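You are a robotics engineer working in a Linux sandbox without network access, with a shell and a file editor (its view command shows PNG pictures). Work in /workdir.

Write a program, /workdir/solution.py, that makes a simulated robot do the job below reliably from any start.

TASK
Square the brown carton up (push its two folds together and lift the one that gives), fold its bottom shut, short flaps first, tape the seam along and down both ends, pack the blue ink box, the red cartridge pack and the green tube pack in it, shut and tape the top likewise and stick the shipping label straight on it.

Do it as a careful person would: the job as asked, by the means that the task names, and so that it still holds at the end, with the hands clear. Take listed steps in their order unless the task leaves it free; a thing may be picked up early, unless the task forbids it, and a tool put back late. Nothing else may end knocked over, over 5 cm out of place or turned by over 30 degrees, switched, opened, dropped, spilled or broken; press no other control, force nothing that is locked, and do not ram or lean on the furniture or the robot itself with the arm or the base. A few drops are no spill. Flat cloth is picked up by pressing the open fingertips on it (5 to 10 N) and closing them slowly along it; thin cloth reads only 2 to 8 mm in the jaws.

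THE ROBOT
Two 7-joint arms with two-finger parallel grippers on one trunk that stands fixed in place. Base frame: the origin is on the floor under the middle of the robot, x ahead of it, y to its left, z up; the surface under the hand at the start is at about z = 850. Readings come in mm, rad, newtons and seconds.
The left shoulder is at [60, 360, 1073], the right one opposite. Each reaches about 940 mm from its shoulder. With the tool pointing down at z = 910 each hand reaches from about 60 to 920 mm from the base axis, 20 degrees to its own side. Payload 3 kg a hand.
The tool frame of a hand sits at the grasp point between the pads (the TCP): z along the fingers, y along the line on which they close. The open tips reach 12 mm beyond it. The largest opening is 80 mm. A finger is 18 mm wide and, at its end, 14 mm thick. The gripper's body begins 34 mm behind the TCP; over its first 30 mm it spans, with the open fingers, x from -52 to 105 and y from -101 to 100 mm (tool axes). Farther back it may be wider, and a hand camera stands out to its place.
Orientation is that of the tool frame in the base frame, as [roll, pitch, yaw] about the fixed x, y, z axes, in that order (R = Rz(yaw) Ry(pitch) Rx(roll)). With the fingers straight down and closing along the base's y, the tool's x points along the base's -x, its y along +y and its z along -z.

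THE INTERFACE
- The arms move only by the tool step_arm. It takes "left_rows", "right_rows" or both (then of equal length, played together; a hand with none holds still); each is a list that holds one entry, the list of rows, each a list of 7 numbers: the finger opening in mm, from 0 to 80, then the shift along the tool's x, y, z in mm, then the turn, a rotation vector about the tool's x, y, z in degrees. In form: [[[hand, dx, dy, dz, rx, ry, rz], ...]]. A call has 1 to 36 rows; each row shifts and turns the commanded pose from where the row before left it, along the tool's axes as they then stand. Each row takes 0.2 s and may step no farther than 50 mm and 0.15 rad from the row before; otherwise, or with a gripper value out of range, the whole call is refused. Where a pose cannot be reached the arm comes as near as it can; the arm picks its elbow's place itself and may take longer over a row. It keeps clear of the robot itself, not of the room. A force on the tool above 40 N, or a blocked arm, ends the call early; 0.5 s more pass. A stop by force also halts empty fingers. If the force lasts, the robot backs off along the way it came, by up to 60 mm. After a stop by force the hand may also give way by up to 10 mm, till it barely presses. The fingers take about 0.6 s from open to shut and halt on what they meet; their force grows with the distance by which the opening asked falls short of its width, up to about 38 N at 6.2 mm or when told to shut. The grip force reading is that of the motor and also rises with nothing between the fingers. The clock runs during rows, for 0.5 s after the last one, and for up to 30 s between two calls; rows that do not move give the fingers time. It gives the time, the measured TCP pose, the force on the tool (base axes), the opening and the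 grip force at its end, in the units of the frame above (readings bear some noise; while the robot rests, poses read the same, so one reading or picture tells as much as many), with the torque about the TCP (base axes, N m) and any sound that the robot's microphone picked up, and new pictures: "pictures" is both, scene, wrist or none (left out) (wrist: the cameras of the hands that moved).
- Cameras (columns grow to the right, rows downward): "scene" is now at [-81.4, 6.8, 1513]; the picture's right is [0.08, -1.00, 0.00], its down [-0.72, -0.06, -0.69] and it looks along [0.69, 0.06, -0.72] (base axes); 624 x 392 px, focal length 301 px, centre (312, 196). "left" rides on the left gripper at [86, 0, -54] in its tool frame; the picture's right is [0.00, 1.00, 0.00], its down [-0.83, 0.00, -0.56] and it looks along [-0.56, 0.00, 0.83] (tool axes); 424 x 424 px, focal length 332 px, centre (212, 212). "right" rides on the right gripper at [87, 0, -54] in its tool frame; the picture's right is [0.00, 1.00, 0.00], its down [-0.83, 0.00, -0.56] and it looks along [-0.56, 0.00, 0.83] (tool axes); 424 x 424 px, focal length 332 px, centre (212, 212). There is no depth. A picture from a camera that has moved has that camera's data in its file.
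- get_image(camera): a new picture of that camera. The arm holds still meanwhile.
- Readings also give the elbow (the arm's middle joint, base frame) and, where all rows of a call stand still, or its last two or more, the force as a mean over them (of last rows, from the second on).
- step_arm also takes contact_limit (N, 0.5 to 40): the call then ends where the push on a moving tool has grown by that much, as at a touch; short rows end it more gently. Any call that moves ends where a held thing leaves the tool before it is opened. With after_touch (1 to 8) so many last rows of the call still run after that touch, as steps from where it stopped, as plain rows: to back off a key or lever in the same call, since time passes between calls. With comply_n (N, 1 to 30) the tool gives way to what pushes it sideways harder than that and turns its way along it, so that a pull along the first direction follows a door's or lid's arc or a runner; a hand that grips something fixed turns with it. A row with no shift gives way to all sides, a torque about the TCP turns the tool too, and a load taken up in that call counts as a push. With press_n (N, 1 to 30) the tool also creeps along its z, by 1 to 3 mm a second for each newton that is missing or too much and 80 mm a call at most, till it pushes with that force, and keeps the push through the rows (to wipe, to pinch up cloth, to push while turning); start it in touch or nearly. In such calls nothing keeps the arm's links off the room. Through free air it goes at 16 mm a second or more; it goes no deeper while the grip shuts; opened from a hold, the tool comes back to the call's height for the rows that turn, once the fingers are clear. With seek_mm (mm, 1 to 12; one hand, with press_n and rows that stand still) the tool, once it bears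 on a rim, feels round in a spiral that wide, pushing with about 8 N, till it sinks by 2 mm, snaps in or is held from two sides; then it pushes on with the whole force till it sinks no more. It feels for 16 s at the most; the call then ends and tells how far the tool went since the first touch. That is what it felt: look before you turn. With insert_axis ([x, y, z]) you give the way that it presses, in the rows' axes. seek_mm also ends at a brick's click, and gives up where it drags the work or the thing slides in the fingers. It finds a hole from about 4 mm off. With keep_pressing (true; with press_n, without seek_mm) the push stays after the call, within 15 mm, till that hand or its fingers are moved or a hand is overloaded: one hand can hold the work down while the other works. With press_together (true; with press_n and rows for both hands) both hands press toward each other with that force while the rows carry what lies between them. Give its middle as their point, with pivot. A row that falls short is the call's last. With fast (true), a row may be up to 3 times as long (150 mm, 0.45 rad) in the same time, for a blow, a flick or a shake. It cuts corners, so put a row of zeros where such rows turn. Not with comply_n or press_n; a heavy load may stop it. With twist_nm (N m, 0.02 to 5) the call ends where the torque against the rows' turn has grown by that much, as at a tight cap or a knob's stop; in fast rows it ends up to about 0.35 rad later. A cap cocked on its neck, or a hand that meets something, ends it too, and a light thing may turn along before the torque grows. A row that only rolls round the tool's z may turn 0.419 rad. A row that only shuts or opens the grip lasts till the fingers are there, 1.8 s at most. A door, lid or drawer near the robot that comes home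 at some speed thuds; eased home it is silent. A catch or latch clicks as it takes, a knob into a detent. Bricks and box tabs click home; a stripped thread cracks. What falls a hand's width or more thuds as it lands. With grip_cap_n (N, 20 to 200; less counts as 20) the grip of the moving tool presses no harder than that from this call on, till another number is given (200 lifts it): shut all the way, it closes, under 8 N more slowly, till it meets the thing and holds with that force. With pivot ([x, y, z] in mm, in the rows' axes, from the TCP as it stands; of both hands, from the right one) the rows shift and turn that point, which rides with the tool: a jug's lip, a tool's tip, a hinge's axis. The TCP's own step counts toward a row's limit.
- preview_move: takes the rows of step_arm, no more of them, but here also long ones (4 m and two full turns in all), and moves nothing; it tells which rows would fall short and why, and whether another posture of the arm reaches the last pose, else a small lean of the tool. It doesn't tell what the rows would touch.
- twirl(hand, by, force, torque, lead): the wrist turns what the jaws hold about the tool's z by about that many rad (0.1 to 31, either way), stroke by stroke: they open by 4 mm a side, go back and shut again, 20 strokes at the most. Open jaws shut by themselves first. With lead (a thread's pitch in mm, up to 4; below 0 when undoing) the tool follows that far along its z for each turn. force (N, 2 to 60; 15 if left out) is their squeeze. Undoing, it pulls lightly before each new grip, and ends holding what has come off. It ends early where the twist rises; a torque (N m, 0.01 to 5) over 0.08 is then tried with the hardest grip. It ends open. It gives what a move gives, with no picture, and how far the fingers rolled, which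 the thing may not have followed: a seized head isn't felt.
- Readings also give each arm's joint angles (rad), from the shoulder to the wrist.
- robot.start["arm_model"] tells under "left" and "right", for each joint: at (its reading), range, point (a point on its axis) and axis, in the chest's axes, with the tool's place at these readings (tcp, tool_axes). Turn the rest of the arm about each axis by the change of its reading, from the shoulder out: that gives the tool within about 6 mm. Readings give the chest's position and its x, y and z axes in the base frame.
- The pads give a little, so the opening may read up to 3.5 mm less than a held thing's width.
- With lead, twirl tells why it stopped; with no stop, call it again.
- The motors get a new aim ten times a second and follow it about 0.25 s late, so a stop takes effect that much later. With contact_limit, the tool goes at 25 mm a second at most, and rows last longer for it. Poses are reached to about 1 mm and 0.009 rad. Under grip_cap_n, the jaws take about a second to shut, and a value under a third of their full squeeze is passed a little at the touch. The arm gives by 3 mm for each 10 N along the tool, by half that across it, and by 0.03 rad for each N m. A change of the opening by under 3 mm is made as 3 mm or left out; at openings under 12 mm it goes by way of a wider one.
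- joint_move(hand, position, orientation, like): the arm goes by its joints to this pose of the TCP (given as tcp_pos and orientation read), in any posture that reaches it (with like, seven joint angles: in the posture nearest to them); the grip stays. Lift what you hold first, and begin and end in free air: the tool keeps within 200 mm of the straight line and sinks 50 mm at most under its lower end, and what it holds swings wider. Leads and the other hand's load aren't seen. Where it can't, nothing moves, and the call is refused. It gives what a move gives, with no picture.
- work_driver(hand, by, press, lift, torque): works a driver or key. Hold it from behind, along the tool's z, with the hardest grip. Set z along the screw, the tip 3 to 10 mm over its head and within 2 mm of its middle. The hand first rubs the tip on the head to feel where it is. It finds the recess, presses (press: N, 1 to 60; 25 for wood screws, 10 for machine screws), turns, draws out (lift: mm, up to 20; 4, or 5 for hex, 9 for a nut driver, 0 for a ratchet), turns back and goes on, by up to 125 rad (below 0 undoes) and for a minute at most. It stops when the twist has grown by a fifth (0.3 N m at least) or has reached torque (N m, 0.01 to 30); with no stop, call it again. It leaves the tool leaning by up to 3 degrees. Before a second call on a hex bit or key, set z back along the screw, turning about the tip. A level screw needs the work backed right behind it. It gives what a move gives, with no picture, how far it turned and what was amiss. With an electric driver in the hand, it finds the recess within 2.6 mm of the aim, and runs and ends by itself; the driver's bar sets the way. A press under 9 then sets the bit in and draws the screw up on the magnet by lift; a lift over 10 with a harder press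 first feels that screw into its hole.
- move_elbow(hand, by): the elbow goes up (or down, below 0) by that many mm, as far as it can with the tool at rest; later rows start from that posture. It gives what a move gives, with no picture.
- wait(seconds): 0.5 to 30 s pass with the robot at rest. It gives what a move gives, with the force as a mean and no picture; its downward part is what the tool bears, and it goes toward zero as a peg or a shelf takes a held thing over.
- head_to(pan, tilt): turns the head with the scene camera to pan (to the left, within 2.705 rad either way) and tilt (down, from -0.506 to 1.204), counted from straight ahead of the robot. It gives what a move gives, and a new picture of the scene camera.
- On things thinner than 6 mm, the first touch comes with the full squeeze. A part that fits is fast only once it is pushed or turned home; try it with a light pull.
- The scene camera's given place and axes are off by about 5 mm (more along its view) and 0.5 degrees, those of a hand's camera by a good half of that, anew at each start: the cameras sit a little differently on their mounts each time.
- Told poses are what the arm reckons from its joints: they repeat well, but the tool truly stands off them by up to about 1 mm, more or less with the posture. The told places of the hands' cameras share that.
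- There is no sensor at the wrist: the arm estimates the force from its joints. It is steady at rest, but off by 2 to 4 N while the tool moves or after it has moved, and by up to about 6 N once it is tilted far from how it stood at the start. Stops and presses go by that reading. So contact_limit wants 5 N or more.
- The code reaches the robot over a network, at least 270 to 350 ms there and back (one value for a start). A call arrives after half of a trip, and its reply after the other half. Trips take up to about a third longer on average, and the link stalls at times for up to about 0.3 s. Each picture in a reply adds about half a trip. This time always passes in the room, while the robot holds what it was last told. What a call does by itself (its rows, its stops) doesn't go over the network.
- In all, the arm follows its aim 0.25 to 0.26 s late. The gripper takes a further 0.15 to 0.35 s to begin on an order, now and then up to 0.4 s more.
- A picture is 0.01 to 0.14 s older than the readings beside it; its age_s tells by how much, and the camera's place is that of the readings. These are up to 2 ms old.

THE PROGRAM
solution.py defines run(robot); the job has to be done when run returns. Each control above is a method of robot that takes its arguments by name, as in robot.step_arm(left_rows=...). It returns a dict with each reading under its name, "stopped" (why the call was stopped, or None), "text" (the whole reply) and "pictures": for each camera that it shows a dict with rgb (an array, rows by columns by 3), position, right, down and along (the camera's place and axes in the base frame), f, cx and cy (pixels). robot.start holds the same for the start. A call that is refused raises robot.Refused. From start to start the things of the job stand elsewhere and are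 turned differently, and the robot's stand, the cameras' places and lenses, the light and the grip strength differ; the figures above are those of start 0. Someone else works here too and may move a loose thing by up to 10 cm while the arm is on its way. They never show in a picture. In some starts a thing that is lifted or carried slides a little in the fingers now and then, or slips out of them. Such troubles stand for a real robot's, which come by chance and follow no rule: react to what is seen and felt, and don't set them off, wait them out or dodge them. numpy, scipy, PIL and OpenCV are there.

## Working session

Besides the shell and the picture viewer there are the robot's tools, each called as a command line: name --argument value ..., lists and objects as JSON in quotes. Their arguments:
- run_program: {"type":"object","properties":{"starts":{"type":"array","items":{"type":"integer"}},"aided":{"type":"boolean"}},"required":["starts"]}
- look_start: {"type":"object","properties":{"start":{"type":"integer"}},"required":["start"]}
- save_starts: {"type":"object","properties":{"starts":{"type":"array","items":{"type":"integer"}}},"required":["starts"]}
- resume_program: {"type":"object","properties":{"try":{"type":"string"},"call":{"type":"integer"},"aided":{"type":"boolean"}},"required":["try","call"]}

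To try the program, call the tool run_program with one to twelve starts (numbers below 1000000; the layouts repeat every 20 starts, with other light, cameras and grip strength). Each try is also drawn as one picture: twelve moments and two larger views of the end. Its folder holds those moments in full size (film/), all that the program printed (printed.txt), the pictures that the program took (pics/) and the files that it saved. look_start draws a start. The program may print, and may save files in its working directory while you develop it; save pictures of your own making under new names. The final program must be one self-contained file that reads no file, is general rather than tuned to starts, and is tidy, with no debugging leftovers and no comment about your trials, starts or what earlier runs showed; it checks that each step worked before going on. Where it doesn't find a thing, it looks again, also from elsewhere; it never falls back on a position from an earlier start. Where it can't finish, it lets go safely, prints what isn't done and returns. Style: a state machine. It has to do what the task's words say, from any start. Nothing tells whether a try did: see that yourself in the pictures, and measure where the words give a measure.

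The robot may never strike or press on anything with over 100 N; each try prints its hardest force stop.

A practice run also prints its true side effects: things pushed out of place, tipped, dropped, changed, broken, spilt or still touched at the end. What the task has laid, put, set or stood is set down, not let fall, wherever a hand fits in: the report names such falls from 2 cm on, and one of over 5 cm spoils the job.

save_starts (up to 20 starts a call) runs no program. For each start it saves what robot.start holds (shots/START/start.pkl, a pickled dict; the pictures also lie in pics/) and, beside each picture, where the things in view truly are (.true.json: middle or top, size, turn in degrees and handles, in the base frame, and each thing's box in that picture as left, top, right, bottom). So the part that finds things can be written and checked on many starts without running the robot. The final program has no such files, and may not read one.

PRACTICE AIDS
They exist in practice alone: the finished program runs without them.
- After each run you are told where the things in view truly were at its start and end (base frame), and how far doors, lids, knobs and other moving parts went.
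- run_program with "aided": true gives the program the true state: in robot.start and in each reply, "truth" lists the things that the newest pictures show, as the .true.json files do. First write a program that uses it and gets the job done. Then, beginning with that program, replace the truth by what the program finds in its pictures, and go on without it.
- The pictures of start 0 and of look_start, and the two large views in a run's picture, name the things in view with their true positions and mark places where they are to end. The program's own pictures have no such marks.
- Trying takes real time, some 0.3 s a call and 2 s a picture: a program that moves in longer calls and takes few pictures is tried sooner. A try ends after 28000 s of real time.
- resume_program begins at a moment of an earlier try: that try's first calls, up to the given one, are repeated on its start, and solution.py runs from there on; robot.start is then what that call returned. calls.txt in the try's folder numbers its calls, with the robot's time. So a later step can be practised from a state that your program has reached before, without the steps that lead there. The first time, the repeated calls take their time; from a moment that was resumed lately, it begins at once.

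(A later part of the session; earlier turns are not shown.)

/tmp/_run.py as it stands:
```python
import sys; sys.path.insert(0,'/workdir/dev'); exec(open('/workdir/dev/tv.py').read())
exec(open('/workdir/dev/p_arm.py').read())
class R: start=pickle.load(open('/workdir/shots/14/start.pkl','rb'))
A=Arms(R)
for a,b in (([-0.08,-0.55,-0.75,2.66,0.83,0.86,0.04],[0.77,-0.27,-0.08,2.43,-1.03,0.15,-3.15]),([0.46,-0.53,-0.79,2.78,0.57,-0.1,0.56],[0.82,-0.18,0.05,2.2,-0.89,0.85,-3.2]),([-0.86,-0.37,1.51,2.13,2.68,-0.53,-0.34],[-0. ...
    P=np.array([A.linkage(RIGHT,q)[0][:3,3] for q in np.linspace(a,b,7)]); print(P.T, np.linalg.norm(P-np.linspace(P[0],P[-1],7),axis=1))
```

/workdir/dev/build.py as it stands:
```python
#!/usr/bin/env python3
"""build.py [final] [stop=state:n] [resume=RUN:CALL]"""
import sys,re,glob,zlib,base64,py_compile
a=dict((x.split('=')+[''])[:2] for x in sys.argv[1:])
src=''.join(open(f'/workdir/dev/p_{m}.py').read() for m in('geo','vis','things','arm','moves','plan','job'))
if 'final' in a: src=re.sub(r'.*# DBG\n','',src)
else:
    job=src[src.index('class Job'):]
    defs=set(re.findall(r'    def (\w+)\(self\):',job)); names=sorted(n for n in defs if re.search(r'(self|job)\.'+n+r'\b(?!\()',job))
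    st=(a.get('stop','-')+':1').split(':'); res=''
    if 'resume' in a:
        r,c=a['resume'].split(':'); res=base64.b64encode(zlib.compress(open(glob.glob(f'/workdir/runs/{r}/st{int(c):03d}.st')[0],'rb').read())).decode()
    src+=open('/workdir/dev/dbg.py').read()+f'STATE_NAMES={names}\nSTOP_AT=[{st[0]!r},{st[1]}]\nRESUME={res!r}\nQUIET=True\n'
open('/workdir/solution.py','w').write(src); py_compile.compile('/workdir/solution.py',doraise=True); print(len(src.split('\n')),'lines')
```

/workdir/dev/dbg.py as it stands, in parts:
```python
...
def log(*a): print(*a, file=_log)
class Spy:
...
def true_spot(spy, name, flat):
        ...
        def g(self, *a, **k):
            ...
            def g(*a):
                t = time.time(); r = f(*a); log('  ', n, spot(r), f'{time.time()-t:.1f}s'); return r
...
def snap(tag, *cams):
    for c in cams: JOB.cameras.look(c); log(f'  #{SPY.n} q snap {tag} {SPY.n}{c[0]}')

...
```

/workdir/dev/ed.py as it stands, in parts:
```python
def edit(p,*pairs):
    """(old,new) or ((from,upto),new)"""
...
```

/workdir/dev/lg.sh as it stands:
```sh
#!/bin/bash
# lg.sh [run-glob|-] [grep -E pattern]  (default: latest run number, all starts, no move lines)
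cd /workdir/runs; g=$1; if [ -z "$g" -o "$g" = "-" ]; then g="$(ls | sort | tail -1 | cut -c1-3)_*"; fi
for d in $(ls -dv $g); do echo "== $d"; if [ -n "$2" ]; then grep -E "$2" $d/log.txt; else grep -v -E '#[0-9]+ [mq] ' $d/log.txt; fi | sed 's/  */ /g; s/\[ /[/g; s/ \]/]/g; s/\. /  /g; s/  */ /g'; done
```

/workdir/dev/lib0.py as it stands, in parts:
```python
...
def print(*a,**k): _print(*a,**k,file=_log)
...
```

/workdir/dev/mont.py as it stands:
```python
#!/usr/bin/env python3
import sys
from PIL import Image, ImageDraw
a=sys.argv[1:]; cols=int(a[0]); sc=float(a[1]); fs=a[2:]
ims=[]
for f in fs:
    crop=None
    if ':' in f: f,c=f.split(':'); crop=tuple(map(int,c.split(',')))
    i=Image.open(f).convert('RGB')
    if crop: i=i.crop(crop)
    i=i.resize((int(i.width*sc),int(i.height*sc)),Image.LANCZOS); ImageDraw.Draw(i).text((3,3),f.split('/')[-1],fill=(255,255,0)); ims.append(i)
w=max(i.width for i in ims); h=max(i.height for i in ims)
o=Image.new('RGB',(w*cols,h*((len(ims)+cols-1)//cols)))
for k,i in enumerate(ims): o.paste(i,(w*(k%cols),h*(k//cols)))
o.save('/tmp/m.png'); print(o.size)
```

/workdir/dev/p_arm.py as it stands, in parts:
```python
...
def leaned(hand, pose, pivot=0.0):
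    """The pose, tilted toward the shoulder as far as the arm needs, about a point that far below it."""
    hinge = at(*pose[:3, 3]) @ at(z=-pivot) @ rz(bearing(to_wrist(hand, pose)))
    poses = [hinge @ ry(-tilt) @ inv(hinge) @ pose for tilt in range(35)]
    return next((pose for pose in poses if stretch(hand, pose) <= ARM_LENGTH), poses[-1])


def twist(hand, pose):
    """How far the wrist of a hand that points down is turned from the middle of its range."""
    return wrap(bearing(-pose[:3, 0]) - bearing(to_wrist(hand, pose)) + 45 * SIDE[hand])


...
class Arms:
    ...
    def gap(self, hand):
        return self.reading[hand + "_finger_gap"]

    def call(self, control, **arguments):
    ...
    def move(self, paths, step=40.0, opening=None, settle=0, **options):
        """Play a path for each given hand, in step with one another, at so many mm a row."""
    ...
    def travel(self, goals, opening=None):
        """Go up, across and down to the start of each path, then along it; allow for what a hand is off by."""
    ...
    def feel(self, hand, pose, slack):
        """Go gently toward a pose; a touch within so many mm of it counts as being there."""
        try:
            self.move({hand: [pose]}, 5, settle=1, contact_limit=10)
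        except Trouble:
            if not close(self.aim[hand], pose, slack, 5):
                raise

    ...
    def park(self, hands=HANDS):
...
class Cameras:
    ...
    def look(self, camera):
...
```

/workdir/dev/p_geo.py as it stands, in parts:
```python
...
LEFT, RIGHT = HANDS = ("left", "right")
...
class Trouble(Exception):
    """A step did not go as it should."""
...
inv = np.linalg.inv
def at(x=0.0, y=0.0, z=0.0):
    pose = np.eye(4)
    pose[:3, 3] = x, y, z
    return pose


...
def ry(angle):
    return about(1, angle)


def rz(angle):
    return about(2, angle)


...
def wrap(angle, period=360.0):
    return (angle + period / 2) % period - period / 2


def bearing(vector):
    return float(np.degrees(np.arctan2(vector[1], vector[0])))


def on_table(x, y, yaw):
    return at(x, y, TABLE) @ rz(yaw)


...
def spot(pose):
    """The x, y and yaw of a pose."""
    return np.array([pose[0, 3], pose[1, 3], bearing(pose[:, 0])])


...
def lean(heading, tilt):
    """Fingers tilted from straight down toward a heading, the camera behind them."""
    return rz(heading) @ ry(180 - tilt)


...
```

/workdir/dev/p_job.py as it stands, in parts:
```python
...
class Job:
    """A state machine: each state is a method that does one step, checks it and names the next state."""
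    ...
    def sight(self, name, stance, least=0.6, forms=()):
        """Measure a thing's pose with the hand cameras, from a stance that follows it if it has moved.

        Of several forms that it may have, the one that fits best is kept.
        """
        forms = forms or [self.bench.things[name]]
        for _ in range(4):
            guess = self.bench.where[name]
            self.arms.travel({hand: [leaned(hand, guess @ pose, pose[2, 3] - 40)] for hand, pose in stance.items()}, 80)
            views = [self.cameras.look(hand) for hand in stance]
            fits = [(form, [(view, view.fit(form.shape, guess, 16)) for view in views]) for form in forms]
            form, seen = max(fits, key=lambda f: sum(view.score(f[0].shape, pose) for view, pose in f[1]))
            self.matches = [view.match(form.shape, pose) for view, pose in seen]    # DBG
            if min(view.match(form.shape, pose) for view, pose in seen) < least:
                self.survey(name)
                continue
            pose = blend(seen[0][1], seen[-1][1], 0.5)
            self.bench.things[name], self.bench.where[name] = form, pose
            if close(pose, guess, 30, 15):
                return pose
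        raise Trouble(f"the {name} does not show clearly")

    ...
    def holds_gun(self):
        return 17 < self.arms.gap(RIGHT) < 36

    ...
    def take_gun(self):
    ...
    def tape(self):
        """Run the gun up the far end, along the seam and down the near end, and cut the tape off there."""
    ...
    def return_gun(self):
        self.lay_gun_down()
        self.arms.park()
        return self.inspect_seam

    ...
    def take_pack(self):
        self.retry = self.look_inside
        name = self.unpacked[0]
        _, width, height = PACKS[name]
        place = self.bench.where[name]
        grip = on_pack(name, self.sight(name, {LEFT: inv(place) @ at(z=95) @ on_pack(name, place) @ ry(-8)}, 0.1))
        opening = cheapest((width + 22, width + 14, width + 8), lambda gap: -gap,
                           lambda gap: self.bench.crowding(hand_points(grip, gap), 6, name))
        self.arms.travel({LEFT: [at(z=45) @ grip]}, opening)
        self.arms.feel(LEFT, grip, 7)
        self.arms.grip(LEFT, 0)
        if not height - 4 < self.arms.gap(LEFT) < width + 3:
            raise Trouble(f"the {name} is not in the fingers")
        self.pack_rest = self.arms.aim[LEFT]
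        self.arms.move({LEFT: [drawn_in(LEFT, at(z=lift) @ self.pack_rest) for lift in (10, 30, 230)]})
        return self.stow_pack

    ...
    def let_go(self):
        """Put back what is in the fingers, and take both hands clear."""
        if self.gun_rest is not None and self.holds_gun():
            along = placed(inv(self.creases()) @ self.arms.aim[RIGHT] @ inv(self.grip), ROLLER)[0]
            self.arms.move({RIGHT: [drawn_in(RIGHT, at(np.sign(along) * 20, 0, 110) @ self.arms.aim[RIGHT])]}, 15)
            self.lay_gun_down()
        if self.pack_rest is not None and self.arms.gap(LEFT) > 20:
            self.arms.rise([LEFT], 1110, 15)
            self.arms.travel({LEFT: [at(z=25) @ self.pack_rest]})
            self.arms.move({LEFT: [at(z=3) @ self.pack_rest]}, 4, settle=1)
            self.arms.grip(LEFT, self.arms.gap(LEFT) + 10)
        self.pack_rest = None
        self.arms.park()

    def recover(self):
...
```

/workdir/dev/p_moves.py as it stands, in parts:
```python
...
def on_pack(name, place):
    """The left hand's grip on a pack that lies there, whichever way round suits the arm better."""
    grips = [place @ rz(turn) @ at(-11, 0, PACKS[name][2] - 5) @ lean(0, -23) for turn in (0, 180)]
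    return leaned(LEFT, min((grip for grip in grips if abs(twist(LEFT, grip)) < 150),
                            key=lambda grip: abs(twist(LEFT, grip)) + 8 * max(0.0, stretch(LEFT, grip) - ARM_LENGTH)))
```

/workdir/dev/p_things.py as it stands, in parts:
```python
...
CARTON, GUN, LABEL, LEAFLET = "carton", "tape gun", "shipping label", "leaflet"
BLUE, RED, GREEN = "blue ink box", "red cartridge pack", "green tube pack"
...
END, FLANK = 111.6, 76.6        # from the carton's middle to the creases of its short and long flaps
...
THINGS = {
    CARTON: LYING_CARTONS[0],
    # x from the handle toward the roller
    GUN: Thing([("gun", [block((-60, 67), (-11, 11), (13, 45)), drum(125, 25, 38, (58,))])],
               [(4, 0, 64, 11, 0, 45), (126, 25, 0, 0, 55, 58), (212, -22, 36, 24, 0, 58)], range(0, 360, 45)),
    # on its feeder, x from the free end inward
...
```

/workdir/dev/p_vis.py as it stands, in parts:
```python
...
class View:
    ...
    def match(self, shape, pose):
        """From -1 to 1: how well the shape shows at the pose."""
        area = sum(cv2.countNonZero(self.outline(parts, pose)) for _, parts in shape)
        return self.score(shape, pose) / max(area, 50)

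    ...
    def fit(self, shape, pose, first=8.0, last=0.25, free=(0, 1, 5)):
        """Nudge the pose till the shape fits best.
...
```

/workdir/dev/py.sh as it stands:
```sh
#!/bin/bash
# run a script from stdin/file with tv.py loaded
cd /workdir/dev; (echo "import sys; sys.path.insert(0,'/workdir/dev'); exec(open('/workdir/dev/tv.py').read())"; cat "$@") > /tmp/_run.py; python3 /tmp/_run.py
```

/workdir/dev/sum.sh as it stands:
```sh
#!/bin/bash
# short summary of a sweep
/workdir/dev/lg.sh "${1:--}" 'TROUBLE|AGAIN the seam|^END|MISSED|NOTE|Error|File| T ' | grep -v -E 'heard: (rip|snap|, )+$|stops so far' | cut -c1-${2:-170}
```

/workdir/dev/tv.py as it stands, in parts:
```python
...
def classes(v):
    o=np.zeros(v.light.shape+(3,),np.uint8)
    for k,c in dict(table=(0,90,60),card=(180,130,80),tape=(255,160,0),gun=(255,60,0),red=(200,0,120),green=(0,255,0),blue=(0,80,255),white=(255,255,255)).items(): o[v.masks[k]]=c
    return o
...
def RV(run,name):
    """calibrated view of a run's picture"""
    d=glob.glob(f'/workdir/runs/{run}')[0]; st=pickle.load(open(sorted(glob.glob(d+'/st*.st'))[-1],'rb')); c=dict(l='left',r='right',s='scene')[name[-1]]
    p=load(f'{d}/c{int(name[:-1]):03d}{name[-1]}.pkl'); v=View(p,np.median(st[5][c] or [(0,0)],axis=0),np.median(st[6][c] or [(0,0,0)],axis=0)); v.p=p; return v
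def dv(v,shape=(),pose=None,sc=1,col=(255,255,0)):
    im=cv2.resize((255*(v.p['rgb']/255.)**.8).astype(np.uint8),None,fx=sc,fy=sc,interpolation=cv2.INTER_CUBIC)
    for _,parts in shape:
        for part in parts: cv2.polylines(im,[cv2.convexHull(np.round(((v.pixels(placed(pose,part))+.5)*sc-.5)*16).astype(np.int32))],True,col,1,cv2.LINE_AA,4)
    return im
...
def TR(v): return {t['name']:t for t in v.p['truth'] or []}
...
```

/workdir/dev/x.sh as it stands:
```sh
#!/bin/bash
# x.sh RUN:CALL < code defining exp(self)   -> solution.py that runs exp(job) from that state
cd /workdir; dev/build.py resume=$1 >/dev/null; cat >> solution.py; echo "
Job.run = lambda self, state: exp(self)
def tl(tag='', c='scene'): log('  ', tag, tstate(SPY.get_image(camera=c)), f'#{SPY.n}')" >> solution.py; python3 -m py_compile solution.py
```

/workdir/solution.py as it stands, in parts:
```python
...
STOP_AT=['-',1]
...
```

```bash
cd /workdir; dev/lg.sh '065_start42' '#1(6[3-9]|7[0-9]) [^q]' | cut -c1-130;  dev/lg.sh '065_start43' '#(18[4-9]|19[0-9]|20[0-3]|22[7-9]|23[01]) [^q]' | cut -c1-130; dev/lg.sh '065_start57' '#1(6[4-9]|7[0-9]) [^q]|place_for_pack' | cut -c1-130;  dev/lg.sh '065_start58' '#(18[1-4]|20[6-9]|21[0-6]) [^q]' | cut -c1-130; ls runs/065_start58/c2[01]*png
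```

```text
== 065_start42
 #163 sight blue ink box [498.9 348.6 -20.4] err [0.9 -0.4 -0.4] fit [79] 0.0 
 #164 m l[487.9 352.9 934.] F[-0.5 -1.1 -1.2] g66.0
 #165 m l[488.3 352.7 889.3] F[1 -0.2 -0.1] g66.0
 #166 m l[488.4 352.7 889.4] F[0.6 -0.9 2.4] g43.0
 #167 T heard: thud
 #167 T stopped in row 7 (left hand): the held thing left the tool; the commanded pose is now the measured one
 #167 m l[488 352.5 1119.1] F[-0.9 -0.3 -1.] g32.9
RECOVER #168 t417
 #169 m l[489 352 914.5] F[-0.1 -1 -0.7] g0.0
 #170 T stops so far: 1, the hardest at 46 N
 #170 T stopped in row 7 (left hand): the force on the tool passed its limit at 46 N (the readings are from after the stop); the c
 #170 m l[490.7 352.3 908.8] F[-0.4 -0.9 4.8] g0.0
RECOVER #171 t423
 #172 T stops so far: 1, the hardest at 46 N
 #172 m l[490.6 352.8 1149.1] F[1.7 -0.1 -1.5] g0.0
 #173 T stops so far: 1, the hardest at 46 N
 #173 m l[419.9 430.1 1200.2] F[0.8 1.3 -2.4] g0.0
 #174 T stops so far: 1, the hardest at 46 N
LOOK_INSIDE #175 t429
 #176 T stops so far: 1, the hardest at 46 N
 #176 m l[557.8 -12.4 1108.6] F[0.7 0.1 -1.4] g79.7
TAKE_PACK #177 t437
 #178 T stops so far: 1, the hardest at 46 N
 #178 m l[476.9 365 984.6] F[1.7 -0.7 -1.1] g79.7
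 #179 sight blue ink box [493.8 349.7 -21.6] err [0.8 -0.3 -0.6] fit [79] 0.0 
== 065_start43
 #184 m l[562.8 23.8 1108.6] F[1.5 1.1 -0.8] g79.9
TAKE_PACK #185 t452
 #186 m l[576.6 385.2 972.6] F[1.9 -1.2 0.] g79.9
 #187 sight red cartridge pack [567.5 373.5 9.3] err [0.5 -0.5 0.3] fit [79] 0.0 
 #188 m l[556.8 371.8 923.4] F[1.1 0.4 -0.4] g76.9
 #189 m l[556.8 371.8 879.1] F[1.5 -0.4 2.] g76.9
 #190 m l[556.8 371.8 879.3] F[1.6 -0.3 1.8] g54.8
 #191 m l[555.7 371.9 1108.9] F[1.3 0.7 -1.4] g54.8
STOW_PACK #191 t469
 #192 m r[540.1 -188.8 1133.2] F[-0.4 -0.5 1.5] g79.9
 #193 sight carton [570.4 6.1 -7.] err [1.9 -1.4 0.5] fit [95] -34 btf=-34 bw=91 ltf=-2 ftf=-34 lw=89 bbf=90 rw=89 rbf=90 fbf=90 
 #194 m r[540.2 -188.7 1150.8] F[0 -1.6 -1.4] g79.9
 #195 m r[419.9 -430.6 1199.8] F[1.8 0.2 -0.5] g79.9
 #196 m l[570 19.6 1110.5] F[0.3 2 -1.3] g54.8
 #197 T stopped in row 36 (left hand): the force on the tool changed by as much as was asked; the commanded pose now lies on the r
 #197 m l[571.2 21.2 945.9] F[1.6 2.8 -1.3] g54.1
RECOVER #198 t490
 #199 m l[570.6 19.1 1110.1] F[0.6 1.5 -1.2] g54.1
 #200 m l[553.7 371.5 907.3] F[2.5 0.6 -1.3] g54.1
 #201 m l[554.7 371.8 883.4] F[1.9 1.8 0.2] g54.1
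 #202 m l[554.8 371.9 883.5] F[2 1.9 1.2] g64.4
 #203 m l[556 370.2 1151.8] F[2.4 2.3 -1.7] g64.4
 #227 sight green tube pack [716.9 210 37.3] err [0.9 -0 1.3] fit [30] 0.0 
 #228 m l[726.3 217.7 917.7] F[2.7 1.7 5.5] g73.9
 #229 T the left forearm leant on something, up to 5 N
 #229 m l[724.9 216.7 869.9] F[1.1 1.7 2.1] g73.9
 #230 T the left forearm leant on something, up to 4 N
 #230 m l[724.5 216.6 870.1] F[0.8 1.7 0.2] g50.5
 #231 m l[725 216.9 1099.7] F[-0.1 0.6 -2.1] g50.5
STOW_PACK #231 t580
== 065_start57
 place_for_packing [530 -30 -5.] 0.6s
 #164 m l[357.8 224.6 983.1] F[-0.4 -0.3 -1.6] g79.9
 #165 sight blue ink box [341.9 210.1 94.4] err [0.9 -1.9 0.4] fit [71] 0.0 
 #166 m l[341.1 221.7 933.6] F[-0.4 0.6 -1.6] g65.7
 #167 T stopped in row 7 (left hand): the force on the tool changed by as much as was asked; the commanded pose now lies on the ro
 #167 m l[341.2 221.8 908.7] F[0.9 -0.1 0.4] g65.7
RECOVER #168 t396
 #169 m l[340.3 221.4 1149.8] F[-0.4 -0.2 -0.9] g65.7
 #170 m l[420 430.4 1200.2] F[-0.1 0.6 -1.4] g65.7
LOOK_INSIDE #172 t402
 #173 m l[548.9 -16.3 1108.3] F[-0.9 1.2 -1.] g79.9
TAKE_PACK #174 t409
 #175 m l[367.2 295.4 984.5] F[-0.4 1 -1.6] g79.9
 #176 sight blue ink box [350.5 280.5 94.4] err [0.5 -2.5 0.4] fit [65] 0.0 
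 #177 m l[350.2 291.7 934.1] F[-0.6 -0.4 -1.4] g65.7
 #178 m l[350 291.6 889.5] F[0.6 0.9 -0.9] g65.7
 #179 m l[350 291.7 889.7] F[0.5 0.8 -0.7] g42.9
== 065_start58
 #181 m l[520.9 -39.6 1110.3] F[-0.2 0.8 -2.1] g53.5
 #182 m l[520.7 -38.1 931.1] F[1.5 0.4 0.] g53.5
 #183 T stopped in row 9 (left hand): the force on the tool changed by as much as was asked; the commanded pose now lies on the ro
 #183 m l[521.5 -37.7 892.4] F[0.4 0.4 -1.4] g53.5
 #184 m l[521.5 -37.7 892.5] F[0.3 0.5 -0.6] g64.5
 #206 m l[659.6 309.4 964.4] F[0.3 0.4 0.] g80.0
 #208 m l[660.1 309.5 1150.] F[0.3 1.1 0.6] g80.0
 #209 m l[419.3 430.4 1200.1] F[1.5 -0.1 -0.4] g80.0
RECOVER #212 t513
LOOK_INSIDE #214 t517
 #215 m l[509 -45.1 1107.8] F[0.2 0.1 -1.5] g80.0
TAKE_PACK #216 t524
runs/065_start58/c201l.png
runs/065_start58/c205s.png
runs/065_start58/c207l.png
runs/065_start58/c211s.png
runs/065_start58/c212s.png
runs/065_start58/c214s.png
runs/065_start58/c216l.png
runs/065_start58/c218l.png
```

```bash
cd /workdir && cat > /tmp/g2.py <<'E'
from PIL import Image
ims=[];cl=[]
for r,n in(('065_start58','207l'),('065_start43','227l'),('065_start43','185l'),('065_start43','198s')):
    v=RV(r,n); a,b=dv(v),classes(v)
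    if n[-1]=='s': a=cv2.resize(a[60:272,190:402],(424,424)); b=cv2.resize(b[60:272,190:402],(424,424))
    ims.append(a); cl.append(b)
Image.fromarray(np.vstack([np.hstack(ims),np.hstack(cl)])).resize((1400,700)).save('/tmp/m.png')
E
dev/py.sh /tmp/g2.py
```

```text
(no output)
```

View /tmp/m.png

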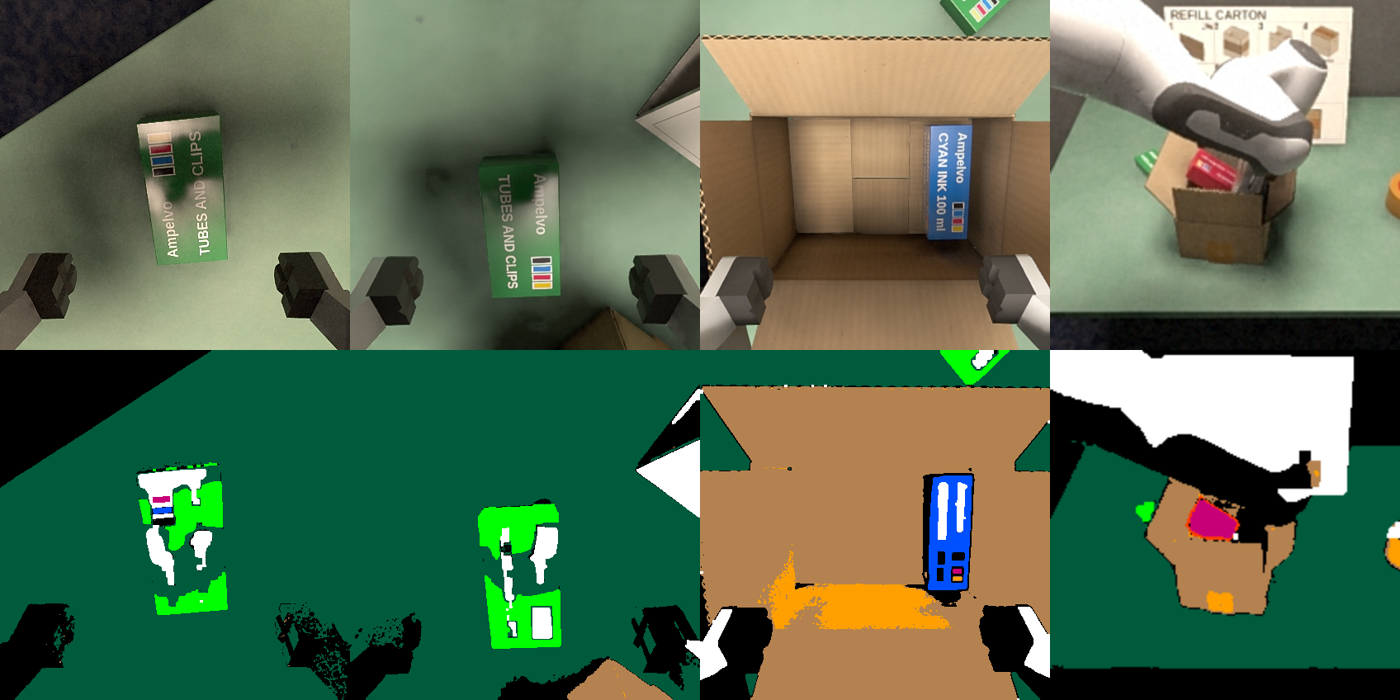

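```bash
cd /workdir && dev/lg.sh '065_start58' '^TAKE_PACK' | tr '\n' ' '; N=$(grep '^TAKE_PACK' runs/065_start58/log.txt | sed -n 1p | sed 's/.*#//; s/ .*//'); echo $N; dev/x.sh 065_start58:$N <<'E'
def exp(self):
    for name in (GREEN, RED, BLUE):
        place = self.bench.where[name]; g = on_pack(name, place); head = bearing(-g[:3, 0])
        for turn, tilt, back, h in ((0, -31, 11, 116), (0, -10, 20, 110), (0, 0, 30, 100), (0, 10, 50, 95), (-45, 0, 30, 100), (-90, 0, 30, 100)):
            pose = on_table(*spot(place)[:2], head + turn) @ at(-back, 0, h) @ lean(0, tilt)
            if abs(twist(LEFT, pose)) > 150: continue
            self.arms.travel({LEFT: [leaned(LEFT, pose)]}, 80)
            v = self.cameras.look(LEFT); sh = THINGS[name].shape; f = v.fit(sh, place, 16)
            e = spot(f) - true_spot(SPY, name, 0); e[2] = wrap(e[2], 180)
            log('NOTE', SPY.n, name[:3], round(head), turn, tilt, e, round(v.match(sh, f), 2))
E
```

```text
== 065_start58 TAKE_PACK #145 t351 TAKE_PACK #170 t410 TAKE_PACK #187 t457 TAKE_PACK #216 t524 TAKE_PACK #245 t592 145
```

resume_program --try "065_start58" --call 145 --aided true

```text
start 58: the program ran to its end; ended at 414 s after 34 calls; force stops 0; side effects: none; picture: runs/066_start58/film.png
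truly, at the start (base frame, mm): brown carton middle [467.0, 3.0, 852.0], turned -107.0 degrees; blue ink box middle [388.0, 279.0, 872.0], turned -93.0 degrees; brown carton inside top [422.0, 17.0, 928.0], turned -107.0 degrees; red cartridge pack middle [558.0, 190.0, 867.0], turned 5.0 degrees; green tube pack middle [664.0, 303.0, 863.0], turned 66.0 degrees; shipping label middle [571.0, -568.0, 925.0], turned -100.0 degrees; brown carton back top flap middle [511.0, -167.0, 861.0], turned to 0.0 degrees (shut 90.0, open 0.0); brown carton back wall middle [423.0, -140.0, 861.0], turned to 178.0 degrees (shut 90.0, open 0.0); brown carton front top flap middle [555.0, -24.0, 852.0], turned to 0.0 degrees (shut 90.0, open 0.0); brown carton left top flap middle [561.0, 11.0, 858.0], turned to 0.0 degrees (shut 90.0, open 0.0); brown carton left wall middle [477.0, 36.0, 858.0], turned to 2.0 degrees (shut 90.0, open 0.0); brown carton back bottom flap middle [336.0, -114.0, 861.0], turned to 0.0 degrees (shut 90.0, open 0.0); red tape gun middle [593.0, -380.0, 879.0], turned -13.0 degrees; brown carton front bottom flap middle [380.0, 30.0, 852.0], turned to 0.0 degrees (shut 90.0, open 0.0); brown carton left bottom flap middle [394.0, 62.0, 858.0], turned to 0.0 degrees (shut 90.0, open 0.0); carton leaflet middle [845.0, -17.0, 983.0], turned -95.0 degrees
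truly, at the end (base frame, mm): brown carton middle [523.0, 26.0, 905.0], turned -10.0 degrees; blue ink box middle [388.0, 279.0, 872.0], turned -93.0 degrees; red cartridge pack middle [558.0, 190.0, 867.0], turned 5.0 degrees; green tube pack middle [664.0, 303.0, 863.0], turned 66.0 degrees; shipping label middle [571.0, -568.0, 925.0], turned -100.0 degrees; brown carton front top flap middle [526.0, 48.0, 989.0], turned to -34.7 degrees (shut 90.0, open 0.0); brown carton left top flap middle [400.0, -31.0, 992.0], turned to 0.0 degrees (shut 90.0, open 0.0); brown carton left wall middle [400.0, -31.0, 905.0], turned to 89.4 degrees (shut 90.0, open 0.0); brown carton back top flap middle [494.0, -146.0, 990.0], turned to -34.1 degrees (shut 90.0, open 0.0); red tape gun middle [594.0, -379.0, 879.0], turned -12.0 degrees; label feeder middle [597.0, -573.0, 887.0], turned -100.0 degrees; brown carton right bottom flap middle [583.0, -62.0, 856.0], turned to 89.8 degrees (shut 90.0, open 0.0); brown carton right top flap middle [620.0, -68.0, 992.0], turned to -0.0 degrees (shut 90.0, open 0.0); brown carton right wall middle [620.0, -68.0, 905.0], turned to 89.4 degrees (shut 90.0, open 0.0); brown carton back wall middle [498.0, -125.0, 905.0], turned to 90.6 degrees (shut 90.0, open 0.0)
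truly, parts that move: brown carton back top flap turns from 90 (shut) to 0 (open) degrees: 0 at the start, -70.8 to 1.1 on the way, -34.1 at the end; brown carton back wall turns from 90 (shut) to 0 (open) degrees: 178 at the start, 53.3 to 178 on the way, 90.6 at the end; brown carton front top flap turns from 90 (shut) to 0 (open) degrees: 0 at the start, -71.8 to 0.7 on the way, -34.7 at the end; brown carton left top flap turns from 90 (shut) to 0 (open) degrees: 0 at the start, 0 to 0 on the way, 0 at the end; brown carton left wall turns from 90 (shut) to 0 (open) degrees: 2 at the start, 2 to 126.7 on the way, 89.4 at the end; brown carton back bottom flap turns from 90 (shut) to 0 (open) degrees: 0 at the start, 0 to 90.3 on the way, 90 at the end; brown carton front bottom flap turns from 90 (shut) to 0 (open) degrees: 0 at the start, 0 to 90.3 on the way, 90.1 at the end; brown carton left bottom flap turns from 90 (shut) to 0 (open) degrees: 0 at the start, 0 to 90 on the way, 89.8 at the end
```

```bash
cd /workdir && dev/sum.sh; dev/mont.py 6 0.5 $(ls runs/066*/c*l.png | head -18)
```

```text
== 066_start58
NOTE 147 gre -122 0 -31 [-0.4 2.9 2.1] -0.0
NOTE 149 gre -122 0 -10 [-1.2 2.3 0.] 0.2
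NOTE 151 gre -122 0 0 [-0.6 3.9 0.6] 0.42
NOTE 153 gre -122 0 10 [-1.8 0.2 0.9] 0.64
NOTE 155 gre -122 -45 0 [-1 2.6 -2.3] 0.32
NOTE 157 red 4 0 -31 [-2.4 2.2 -0.3] 0.82
NOTE 159 red 4 0 -10 [-2.1 1.9 -0.] 0.8
NOTE 161 red 4 0 0 [-2.1 2.1 -0.3] 0.86
NOTE 163 red 4 0 10 [-1 2.5 0.5] 0.8
NOTE 165 red 4 -45 0 [-0.9 2.6 -2.6] 0.7
NOTE 167 red 4 -90 0 [-1.5 3.7 -0.3] 0.78
NOTE 169 blu -96 0 -31 [-1.2 1.6 0.] 0.61
NOTE 171 blu -96 0 -10 [-1.5 0.3 0.] 0.77
NOTE 173 blu -96 0 0 [-1.7 -1.2 0.] 0.84
NOTE 175 blu -96 0 10 [-1.8 -3.2 0.] 0.86
NOTE 177 blu -96 -45 0 [-0.8 0 -1.1] 0.81
NOTE 179 blu -96 -90 0 [-0.9 2 0.3] 0.77
END #179 t414
(1272, 636)
```

View /tmp/m.png

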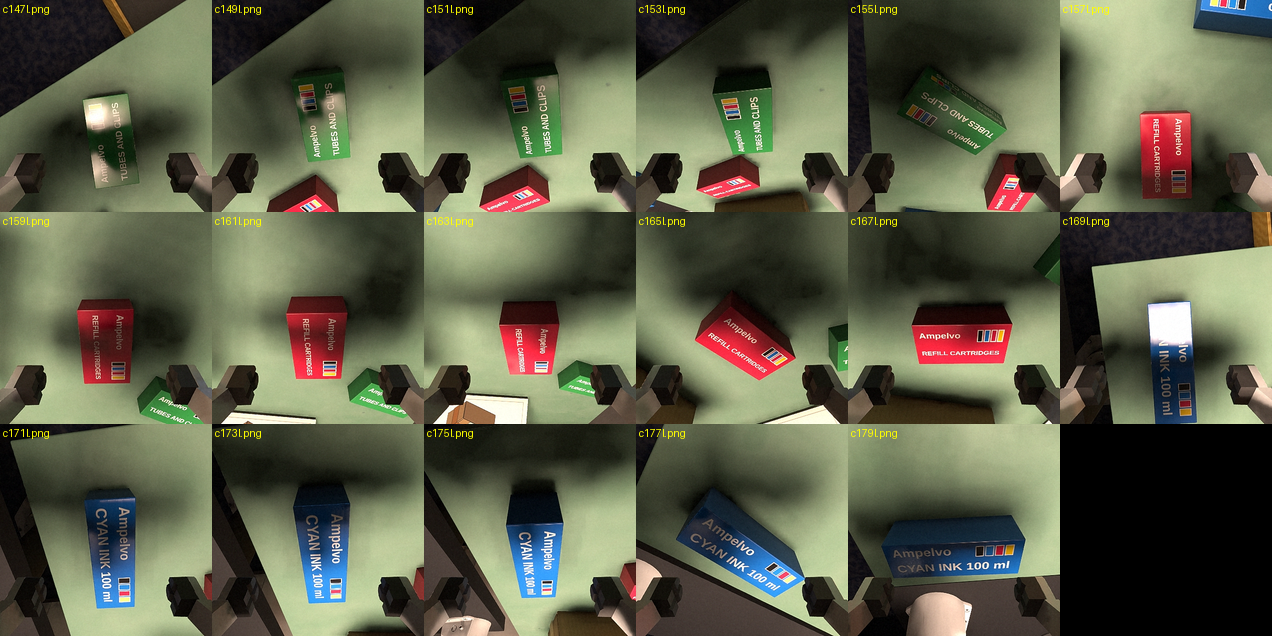

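```bash
cd /workdir && python3 - <<'E'
import sys; sys.path.insert(0,'/workdir/dev'); from ed import edit
edit('p_job.py',('''        for _ in range(4):
            guess = self.bench.where[name]
            self.arms.travel({hand: [leaned(hand, guess @ pose, pose[2, 3] - 40)] for hand, pose in stance.items()}, 80)
''','''        for back in (0, 0, 20, 40):
            guess = self.bench.where[name]
            self.arms.travel({hand: [leaned(hand, guess @ pose @ at(back, 0, -back), pose[2, 3] - 40)]
                              for hand, pose in stance.items()}, 80)
'''),
('''        grip = on_pack(name, self.sight(name, {LEFT: inv(place) @ at(z=95) @ on_pack(name, place) @ ry(-8)}, 0.1))
''','''        aslant = rz(bearing(-(inv(place) @ on_pack(name, place))[:, 0])) @ at(-55, 0, 145) @ lean(0, 4)    # against glare
        grip = on_pack(name, self.sight(name, {LEFT: aslant}, 0.1))
'''),
('''            self.arms.move({LEFT: [at(z=3) @ self.pack_rest]}, 4, settle=1)
''','''            self.arms.feel(LEFT, at(z=3) @ self.pack_rest, 25)
'''),
('''        """Put back what is in the fingers, and take both hands clear."""
''','''        """Put back what is in the fingers, and take both hands clear."""
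        self.arms.call("wait", seconds=0.5)
'''))
E
cat > /tmp/g2.py <<'E'
from PIL import Image
ims=[]
for r,ns in(('050_start41',('076s','078r')),('056_start56',('109s','111r')),('056_start40',('279s','281r'))):
    o=[]
    for n in ns:
        a=dv(RV(r,n))
        o.append(cv2.resize(a[30:330,150:624],(670,424)) if n[-1]=='s' else a)
    ims.append(np.hstack(o))
Image.fromarray(np.vstack(ims)).resize((875,1017)).save('/tmp/m.png')
for r,n in(('050_start41','076s'),('056_start56','109s'),('056_start40','279s')): print(TR(RV(r,n))['red tape gun'])
E
dev/py.sh /tmp/g2.py; grep -l "held thing left" runs/*/log.txt | while read f; do echo $f $(grep -E "^TROUBLE.*held thing" $f | cut -d' ' -f2); done
```

```text
runs/029_start3/log.txt
runs/046_start46/log.txt tape
runs/050_start41/log.txt tape
runs/053_start42/log.txt take_gun
runs/053_start46/log.txt stow_pack
runs/055_start41/log.txt take_pack
runs/055_start50/log.txt take_gun
runs/055_start56/log.txt take_pack
runs/056_start40/log.txt take_gun
runs/056_start44/log.txt take_pack take_gun
runs/056_start50/log.txt return_gun
runs/056_start56/log.txt return_gun
runs/057_start47/log.txt take_pack
runs/065_start42/log.txt take_packTraceback (most recent call last):
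  File "/tmp/_run.py", line 11, in <module>
    for r,n in(('050_start41','076s'),('056_start56','109s'),('056_start40','279s')): print(TR(RV(r,n))['red tape gun'])
                                                                                            ~~~~~~~~~~~^^^^^^^^^^^^^^^^
KeyError: 'red tape gun'
```

View /tmp/m.png

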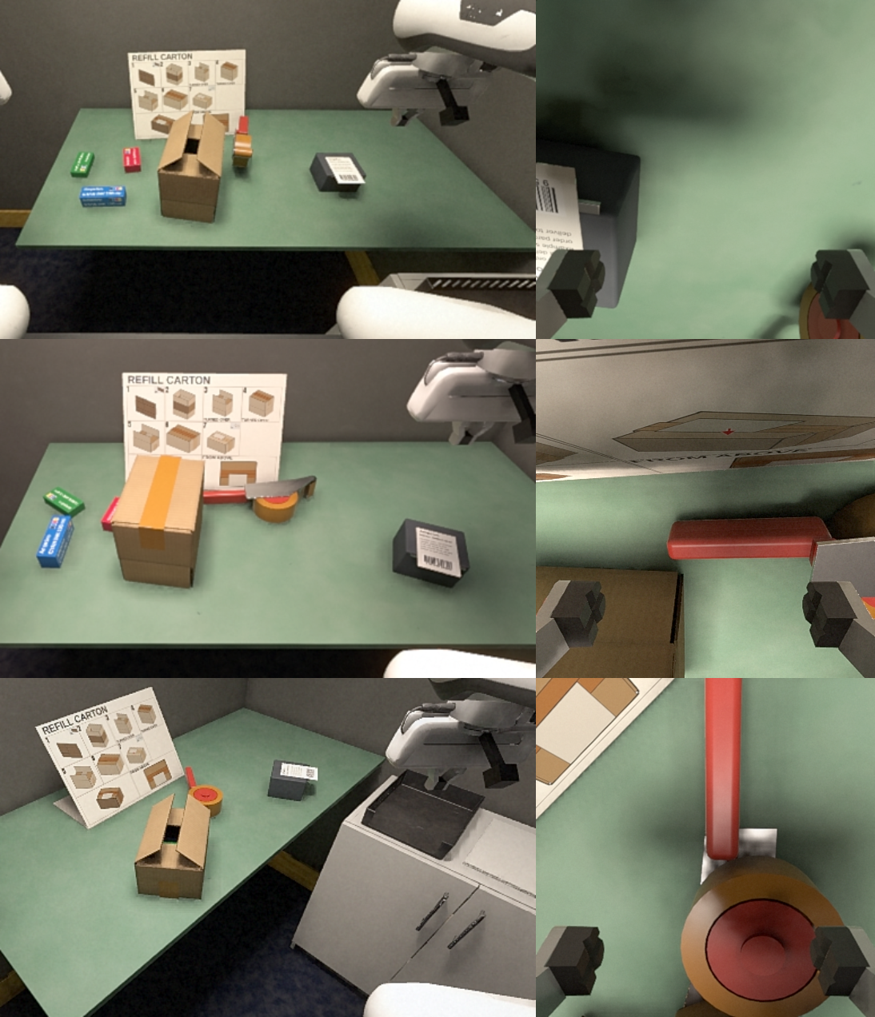

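```bash
cd /workdir
cat > dev/drop.py <<'E'

# practice only: open the fingers part of the way through a move with the gun
def drop_at(self, stage, share):
    arms = self.arms; plain = arms.rows; count = [0]
    def rows(paths, step, turn):
        r = plain(paths, step, turn)
        if RIGHT in r and self.gun_rest is not None and self.holds_gun():
            count[0] += 1
            if count[0] == stage:
                n = max(1, int(len(r[RIGHT]) * share)); del arms.rows
                part = r[RIGHT][:n] + [[50.0] + row[1:] for row in (r[RIGHT][n:n + 3] + [[0] * 7] * 3)[:4]]
                for i in range(0, len(part), 36): arms.call('step_arm', right_rows=[part[i:i + 36]])
                arms.aim[RIGHT] = arms.pose(RIGHT); arms.grip(RIGHT, 0)
                log('NOTE dropped', stage, share, arms.gap(RIGHT), SPY.n)
                raise Trouble('dropped')
        return r
    arms.rows = rows
def gun_log():
    g = {t['name']: t for t in SPY.get_image(camera='scene').get('truth') or []}.get('red tape gun')
    log('NOTE truth', SPY.n, g and (g['centre'], g['handles'][0], g['yaw'], g['tilt'])); return g
E
cat > /tmp/e1.py <<'E'
def exp(self):
    try:
        if STAGE > 0:
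            drop_at(self, STAGE, SHARE); self.take_gun(); self.tape()
        else:
            self.take_gun(); self.tape(); drop_at(self, 1, SHARE); self.return_gun()
    except Trouble: pass
    self.let_go(); gun_log(); Job.recover.__name__
    pickle.dump(0, open('x', 'wb'))
    for pose in (at(600, -330, 1230) @ lean(30, 0), at(640, -120, 1230) @ lean(0, -5), at(700, -300, 1200) @ lean(80, 0)):
        self.arms.travel({RIGHT: [leaned(RIGHT, pose)]}, 80); snap('fallen', RIGHT)
    self.arms.park(); STOP_AT[:] = 'recover', 1; self.recover()
E
cat > dev/dx.sh <<'E'
#!/bin/bash
# dx.sh RUN:CALL stage share [file]
cd /workdir; (cat dev/drop.py; echo "STAGE, SHARE = $2, $3"; cat ${4:-/tmp/e1.py}) | dev/x.sh $1
E
chmod +x dev/dx.sh; dev/lg.sh '065*' '^TAKE_GUN' | tr '\n' ' '; dev/dx.sh 065_start48:$(grep -m1 '^TAKE_GUN' runs/065_start48/log.txt | sed 's/.*#//; s/ .*//') 3 0.45
```

```text
== 065_start42 TAKE_GUN #58 t169 TAKE_GUN #274 t690 == 065_start43 TAKE_GUN #56 t155 TAKE_GUN #282 t716 == 065_start48 TAKE_GUN #58 t158 TAKE_GUN #238 t603 == 065_start51 TAKE_GUN #59 t160 TAKE_GUN #243 t603 == 065_start57 TAKE_GUN #58 t158 TAKE_GUN #271 t659 == 065_start58 TAKE_GUN #58 t157 == 065_start59 TAKE_GUN #55 t156 TAKE_GUN #240 t617 
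```

resume_program --try "065_start48" --call 58 --aided true

```text
start 48: the program ran to its end; ended at 208 s after 26 calls; force stops 0; side effects: none; picture: runs/067_start48/film.png
truly, at the start (base frame, mm): brown carton middle [540.0, -37.0, 852.0], turned -69.0 degrees; blue ink box middle [592.0, 147.0, 872.0], turned 19.0 degrees; brown carton inside top [496.0, -55.0, 928.0], turned -69.0 degrees; red cartridge pack middle [510.0, 265.0, 867.0], turned -87.0 degrees; green tube pack middle [647.0, 235.0, 863.0], turned 3.0 degrees; shipping label middle [559.0, -632.0, 925.0], turned -75.0 degrees; brown carton back bottom flap middle [510.0, -210.0, 861.0], turned to 0.0 degrees (shut 90.0, open 0.0); brown carton back wall middle [595.0, -177.0, 861.0], turned to 178.0 degrees (shut 90.0, open 0.0); brown carton front bottom flap middle [455.0, -71.0, 852.0], turned to 0.0 degrees (shut 90.0, open 0.0); brown carton left bottom flap middle [446.0, -36.0, 858.0], turned to 0.0 degrees (shut 90.0, open 0.0); brown carton left top flap middle [609.0, 27.0, 858.0], turned to 0.0 degrees (shut 90.0, open 0.0); brown carton left wall middle [528.0, -5.0, 858.0], turned to 2.0 degrees (shut 90.0, open 0.0); brown carton back top flap middle [680.0, -144.0, 861.0], turned to 0.0 degrees (shut 90.0, open 0.0); brown carton front top flap middle [625.0, -4.0, 852.0], turned to 0.0 degrees (shut 90.0, open 0.0); red tape gun middle [682.0, -398.0, 879.0], turned -7.0 degrees
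truly, at the end (base frame, mm): brown carton middle [560.0, 96.0, 979.0], turned 178.0 degrees; blue ink box middle [592.0, 147.0, 872.0], turned 19.0 degrees; brown carton inside top [557.0, 19.0, 1026.0], turned 178.0 degrees; red cartridge pack middle [510.0, 265.0, 867.0], turned -87.0 degrees; green tube pack middle [647.0, 235.0, 863.0], turned 3.0 degrees; shipping label middle [559.0, -632.0, 925.0], turned -75.0 degrees; label feeder middle [585.0, -625.0, 887.0], turned -75.0 degrees; brown carton front bottom flap middle [559.0, 66.0, 1055.0], turned to 52.4 degrees (shut 90.0, open 0.0); brown carton right bottom flap middle [481.0, 21.0, 1029.0], turned to 88.7 degrees (shut 90.0, open 0.0); brown carton back bottom flap middle [550.0, -27.0, 1055.0], turned to 52.5 degrees (shut 90.0, open 0.0)
truly, parts that move: brown carton back bottom flap turns from 90 (shut) to 0 (open) degrees: 0 at the start, 0 to 90.2 on the way, 52.5 at the end; brown carton back wall turns from 90 (shut) to 0 (open) degrees: 178 at the start, 53.3 to 178 on the way, 92.2 at the end; brown carton front bottom flap turns from 90 (shut) to 0 (open) degrees: 0 at the start, 0 to 90 on the way, 52.4 at the end; brown carton left bottom flap turns from 90 (shut) to 0 (open) degrees: 0 at the start, 0 to 89.9 on the way, 88.7 at the end; brown carton left top flap turns from 90 (shut) to 0 (open) degrees: 0 at the start, 0 to 0 on the way, 0 at the end; brown carton left wall turns from 90 (shut) to 0 (open) degrees: 2 at the start, 2 to 126.7 on the way, 87.8 at the end; brown carton back top flap turns from 90 (shut) to 0 (open) degrees: 0 at the start, -0.2 to 1.7 on the way, -0.2 at the end; brown carton front top flap turns from 90 (shut) to 0 (open) degrees: 0 at the start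, -0.4 to 1.6 on the way, 1.6 at the end
```

```bash
cd /workdir && dev/lg.sh - 'NOTE (drop|truth)|Error|File'; dev/dx.sh 065_start59:55 3 0.8
```

```text
== 067_start48
NOTE dropped 3 0.45 0.0 71
NOTE truth 77 None
```

resume_program --try "065_start59" --call 55 --aided true

```text
start 59: the program ran to its end; ended at 210 s after 26 calls; force stops 0; side effects: none; picture: runs/068_start59/film.png
truly, at the start (base frame, mm): brown carton middle [474.0, 17.0, 852.0], turned -86.0 degrees; blue ink box middle [442.0, 360.0, 872.0], turned -8.0 degrees; brown carton inside top [427.0, 13.0, 928.0], turned -86.0 degrees; red cartridge pack middle [514.0, 188.0, 867.0], turned -4.0 degrees; green tube pack middle [658.0, 213.0, 863.0], turned 89.0 degrees; shipping label middle [602.0, -528.0, 925.0], turned -90.0 degrees; red tape gun middle [598.0, -328.0, 879.0], turned 21.0 degrees; brown carton back top flap middle [576.0, -125.0, 861.0], turned to 0.0 degrees (shut 90.0, open 0.0); brown carton back wall middle [485.0, -133.0, 861.0], turned to 178.0 degrees (shut 90.0, open 0.0); brown carton left top flap middle [558.0, 59.0, 858.0], turned to 0.0 degrees (shut 90.0, open 0.0); brown carton left wall middle [471.0, 52.0, 858.0], turned to 2.0 degrees (shut 90.0, open 0.0); carton leaflet middle [874.0, 94.0, 983.0], turned -94.0 degrees; brown carton front top flap middle [565.0, 24.0, 852.0], turned to 0.0 degrees (shut 90.0, open 0.0); brown carton back bottom flap middle [394.0, -140.0, 861.0], turned to 0.0 degrees (shut 90.0, open 0.0); brown carton left bottom flap middle [384.0, 45.0, 858.0], turned to 0.0 degrees (shut 90.0, open 0.0); label feeder middle [628.0, -528.0, 887.0], turned -90.0 degrees
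truly, at the end (base frame, mm): brown carton middle [563.0, 89.0, 979.0], turned 173.0 degrees; blue ink box middle [442.0, 360.0, 872.0], turned -8.0 degrees; brown carton inside top [554.0, 13.0, 1026.0], turned 173.0 degrees; red cartridge pack middle [514.0, 188.0, 867.0], turned -4.0 degrees; green tube pack middle [658.0, 213.0, 863.0], turned 89.0 degrees; shipping label middle [602.0, -528.0, 925.0], turned -90.0 degrees; label feeder middle [628.0, -528.0, 887.0], turned -90.0 degrees; brown carton front bottom flap middle [560.0, 59.0, 1056.0], turned to 51.4 degrees (shut 90.0, open 0.0); brown carton back bottom flap middle [549.0, -34.0, 1056.0], turned to 51.4 degrees (shut 90.0, open 0.0); brown carton back wall middle [546.0, -64.0, 979.0], turned to 90.1 degrees (shut 90.0, open 0.0); brown carton right bottom flap middle [481.0, 21.0, 1030.0], turned to 87.1 degrees (shut 90.0, open 0.0)
truly, parts that move: brown carton back top flap turns from 90 (shut) to 0 (open) degrees: 0 at the start, -0.2 to 1.1 on the way, 0.7 at the end; brown carton back wall turns from 90 (shut) to 0 (open) degrees: 178 at the start, 53.4 to 178 on the way, 90.1 at the end; brown carton left top flap turns from 90 (shut) to 0 (open) degrees: 0 at the start, 0 to 0 on the way, 0 at the end; brown carton left wall turns from 90 (shut) to 0 (open) degrees: 2 at the start, 2 to 126.6 on the way, 89.9 at the end; brown carton front top flap turns from 90 (shut) to 0 (open) degrees: 0 at the start, -0.2 to 0.6 on the way, 0.6 at the end; brown carton back bottom flap turns from 90 (shut) to 0 (open) degrees: 0 at the start, 0 to 90.2 on the way, 51.4 at the end; brown carton left bottom flap turns from 90 (shut) to 0 (open) degrees: 0 at the start, 0 to 89.9 on the way, 87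 at the end; brown carton front bottom flap turns from 90 (shut) to 0 (open) degrees: 0 at the start, 0 to 90.1 on the way, 51.4 at the end
```

```bash
cd /workdir && dev/lg.sh - 'NOTE (drop|truth)|Error|File'; dev/dx.sh 065_start57:58 4 0.5
```

```text
== 068_start59
NOTE dropped 3 0.8 0.0 68
NOTE truth 74 None
```

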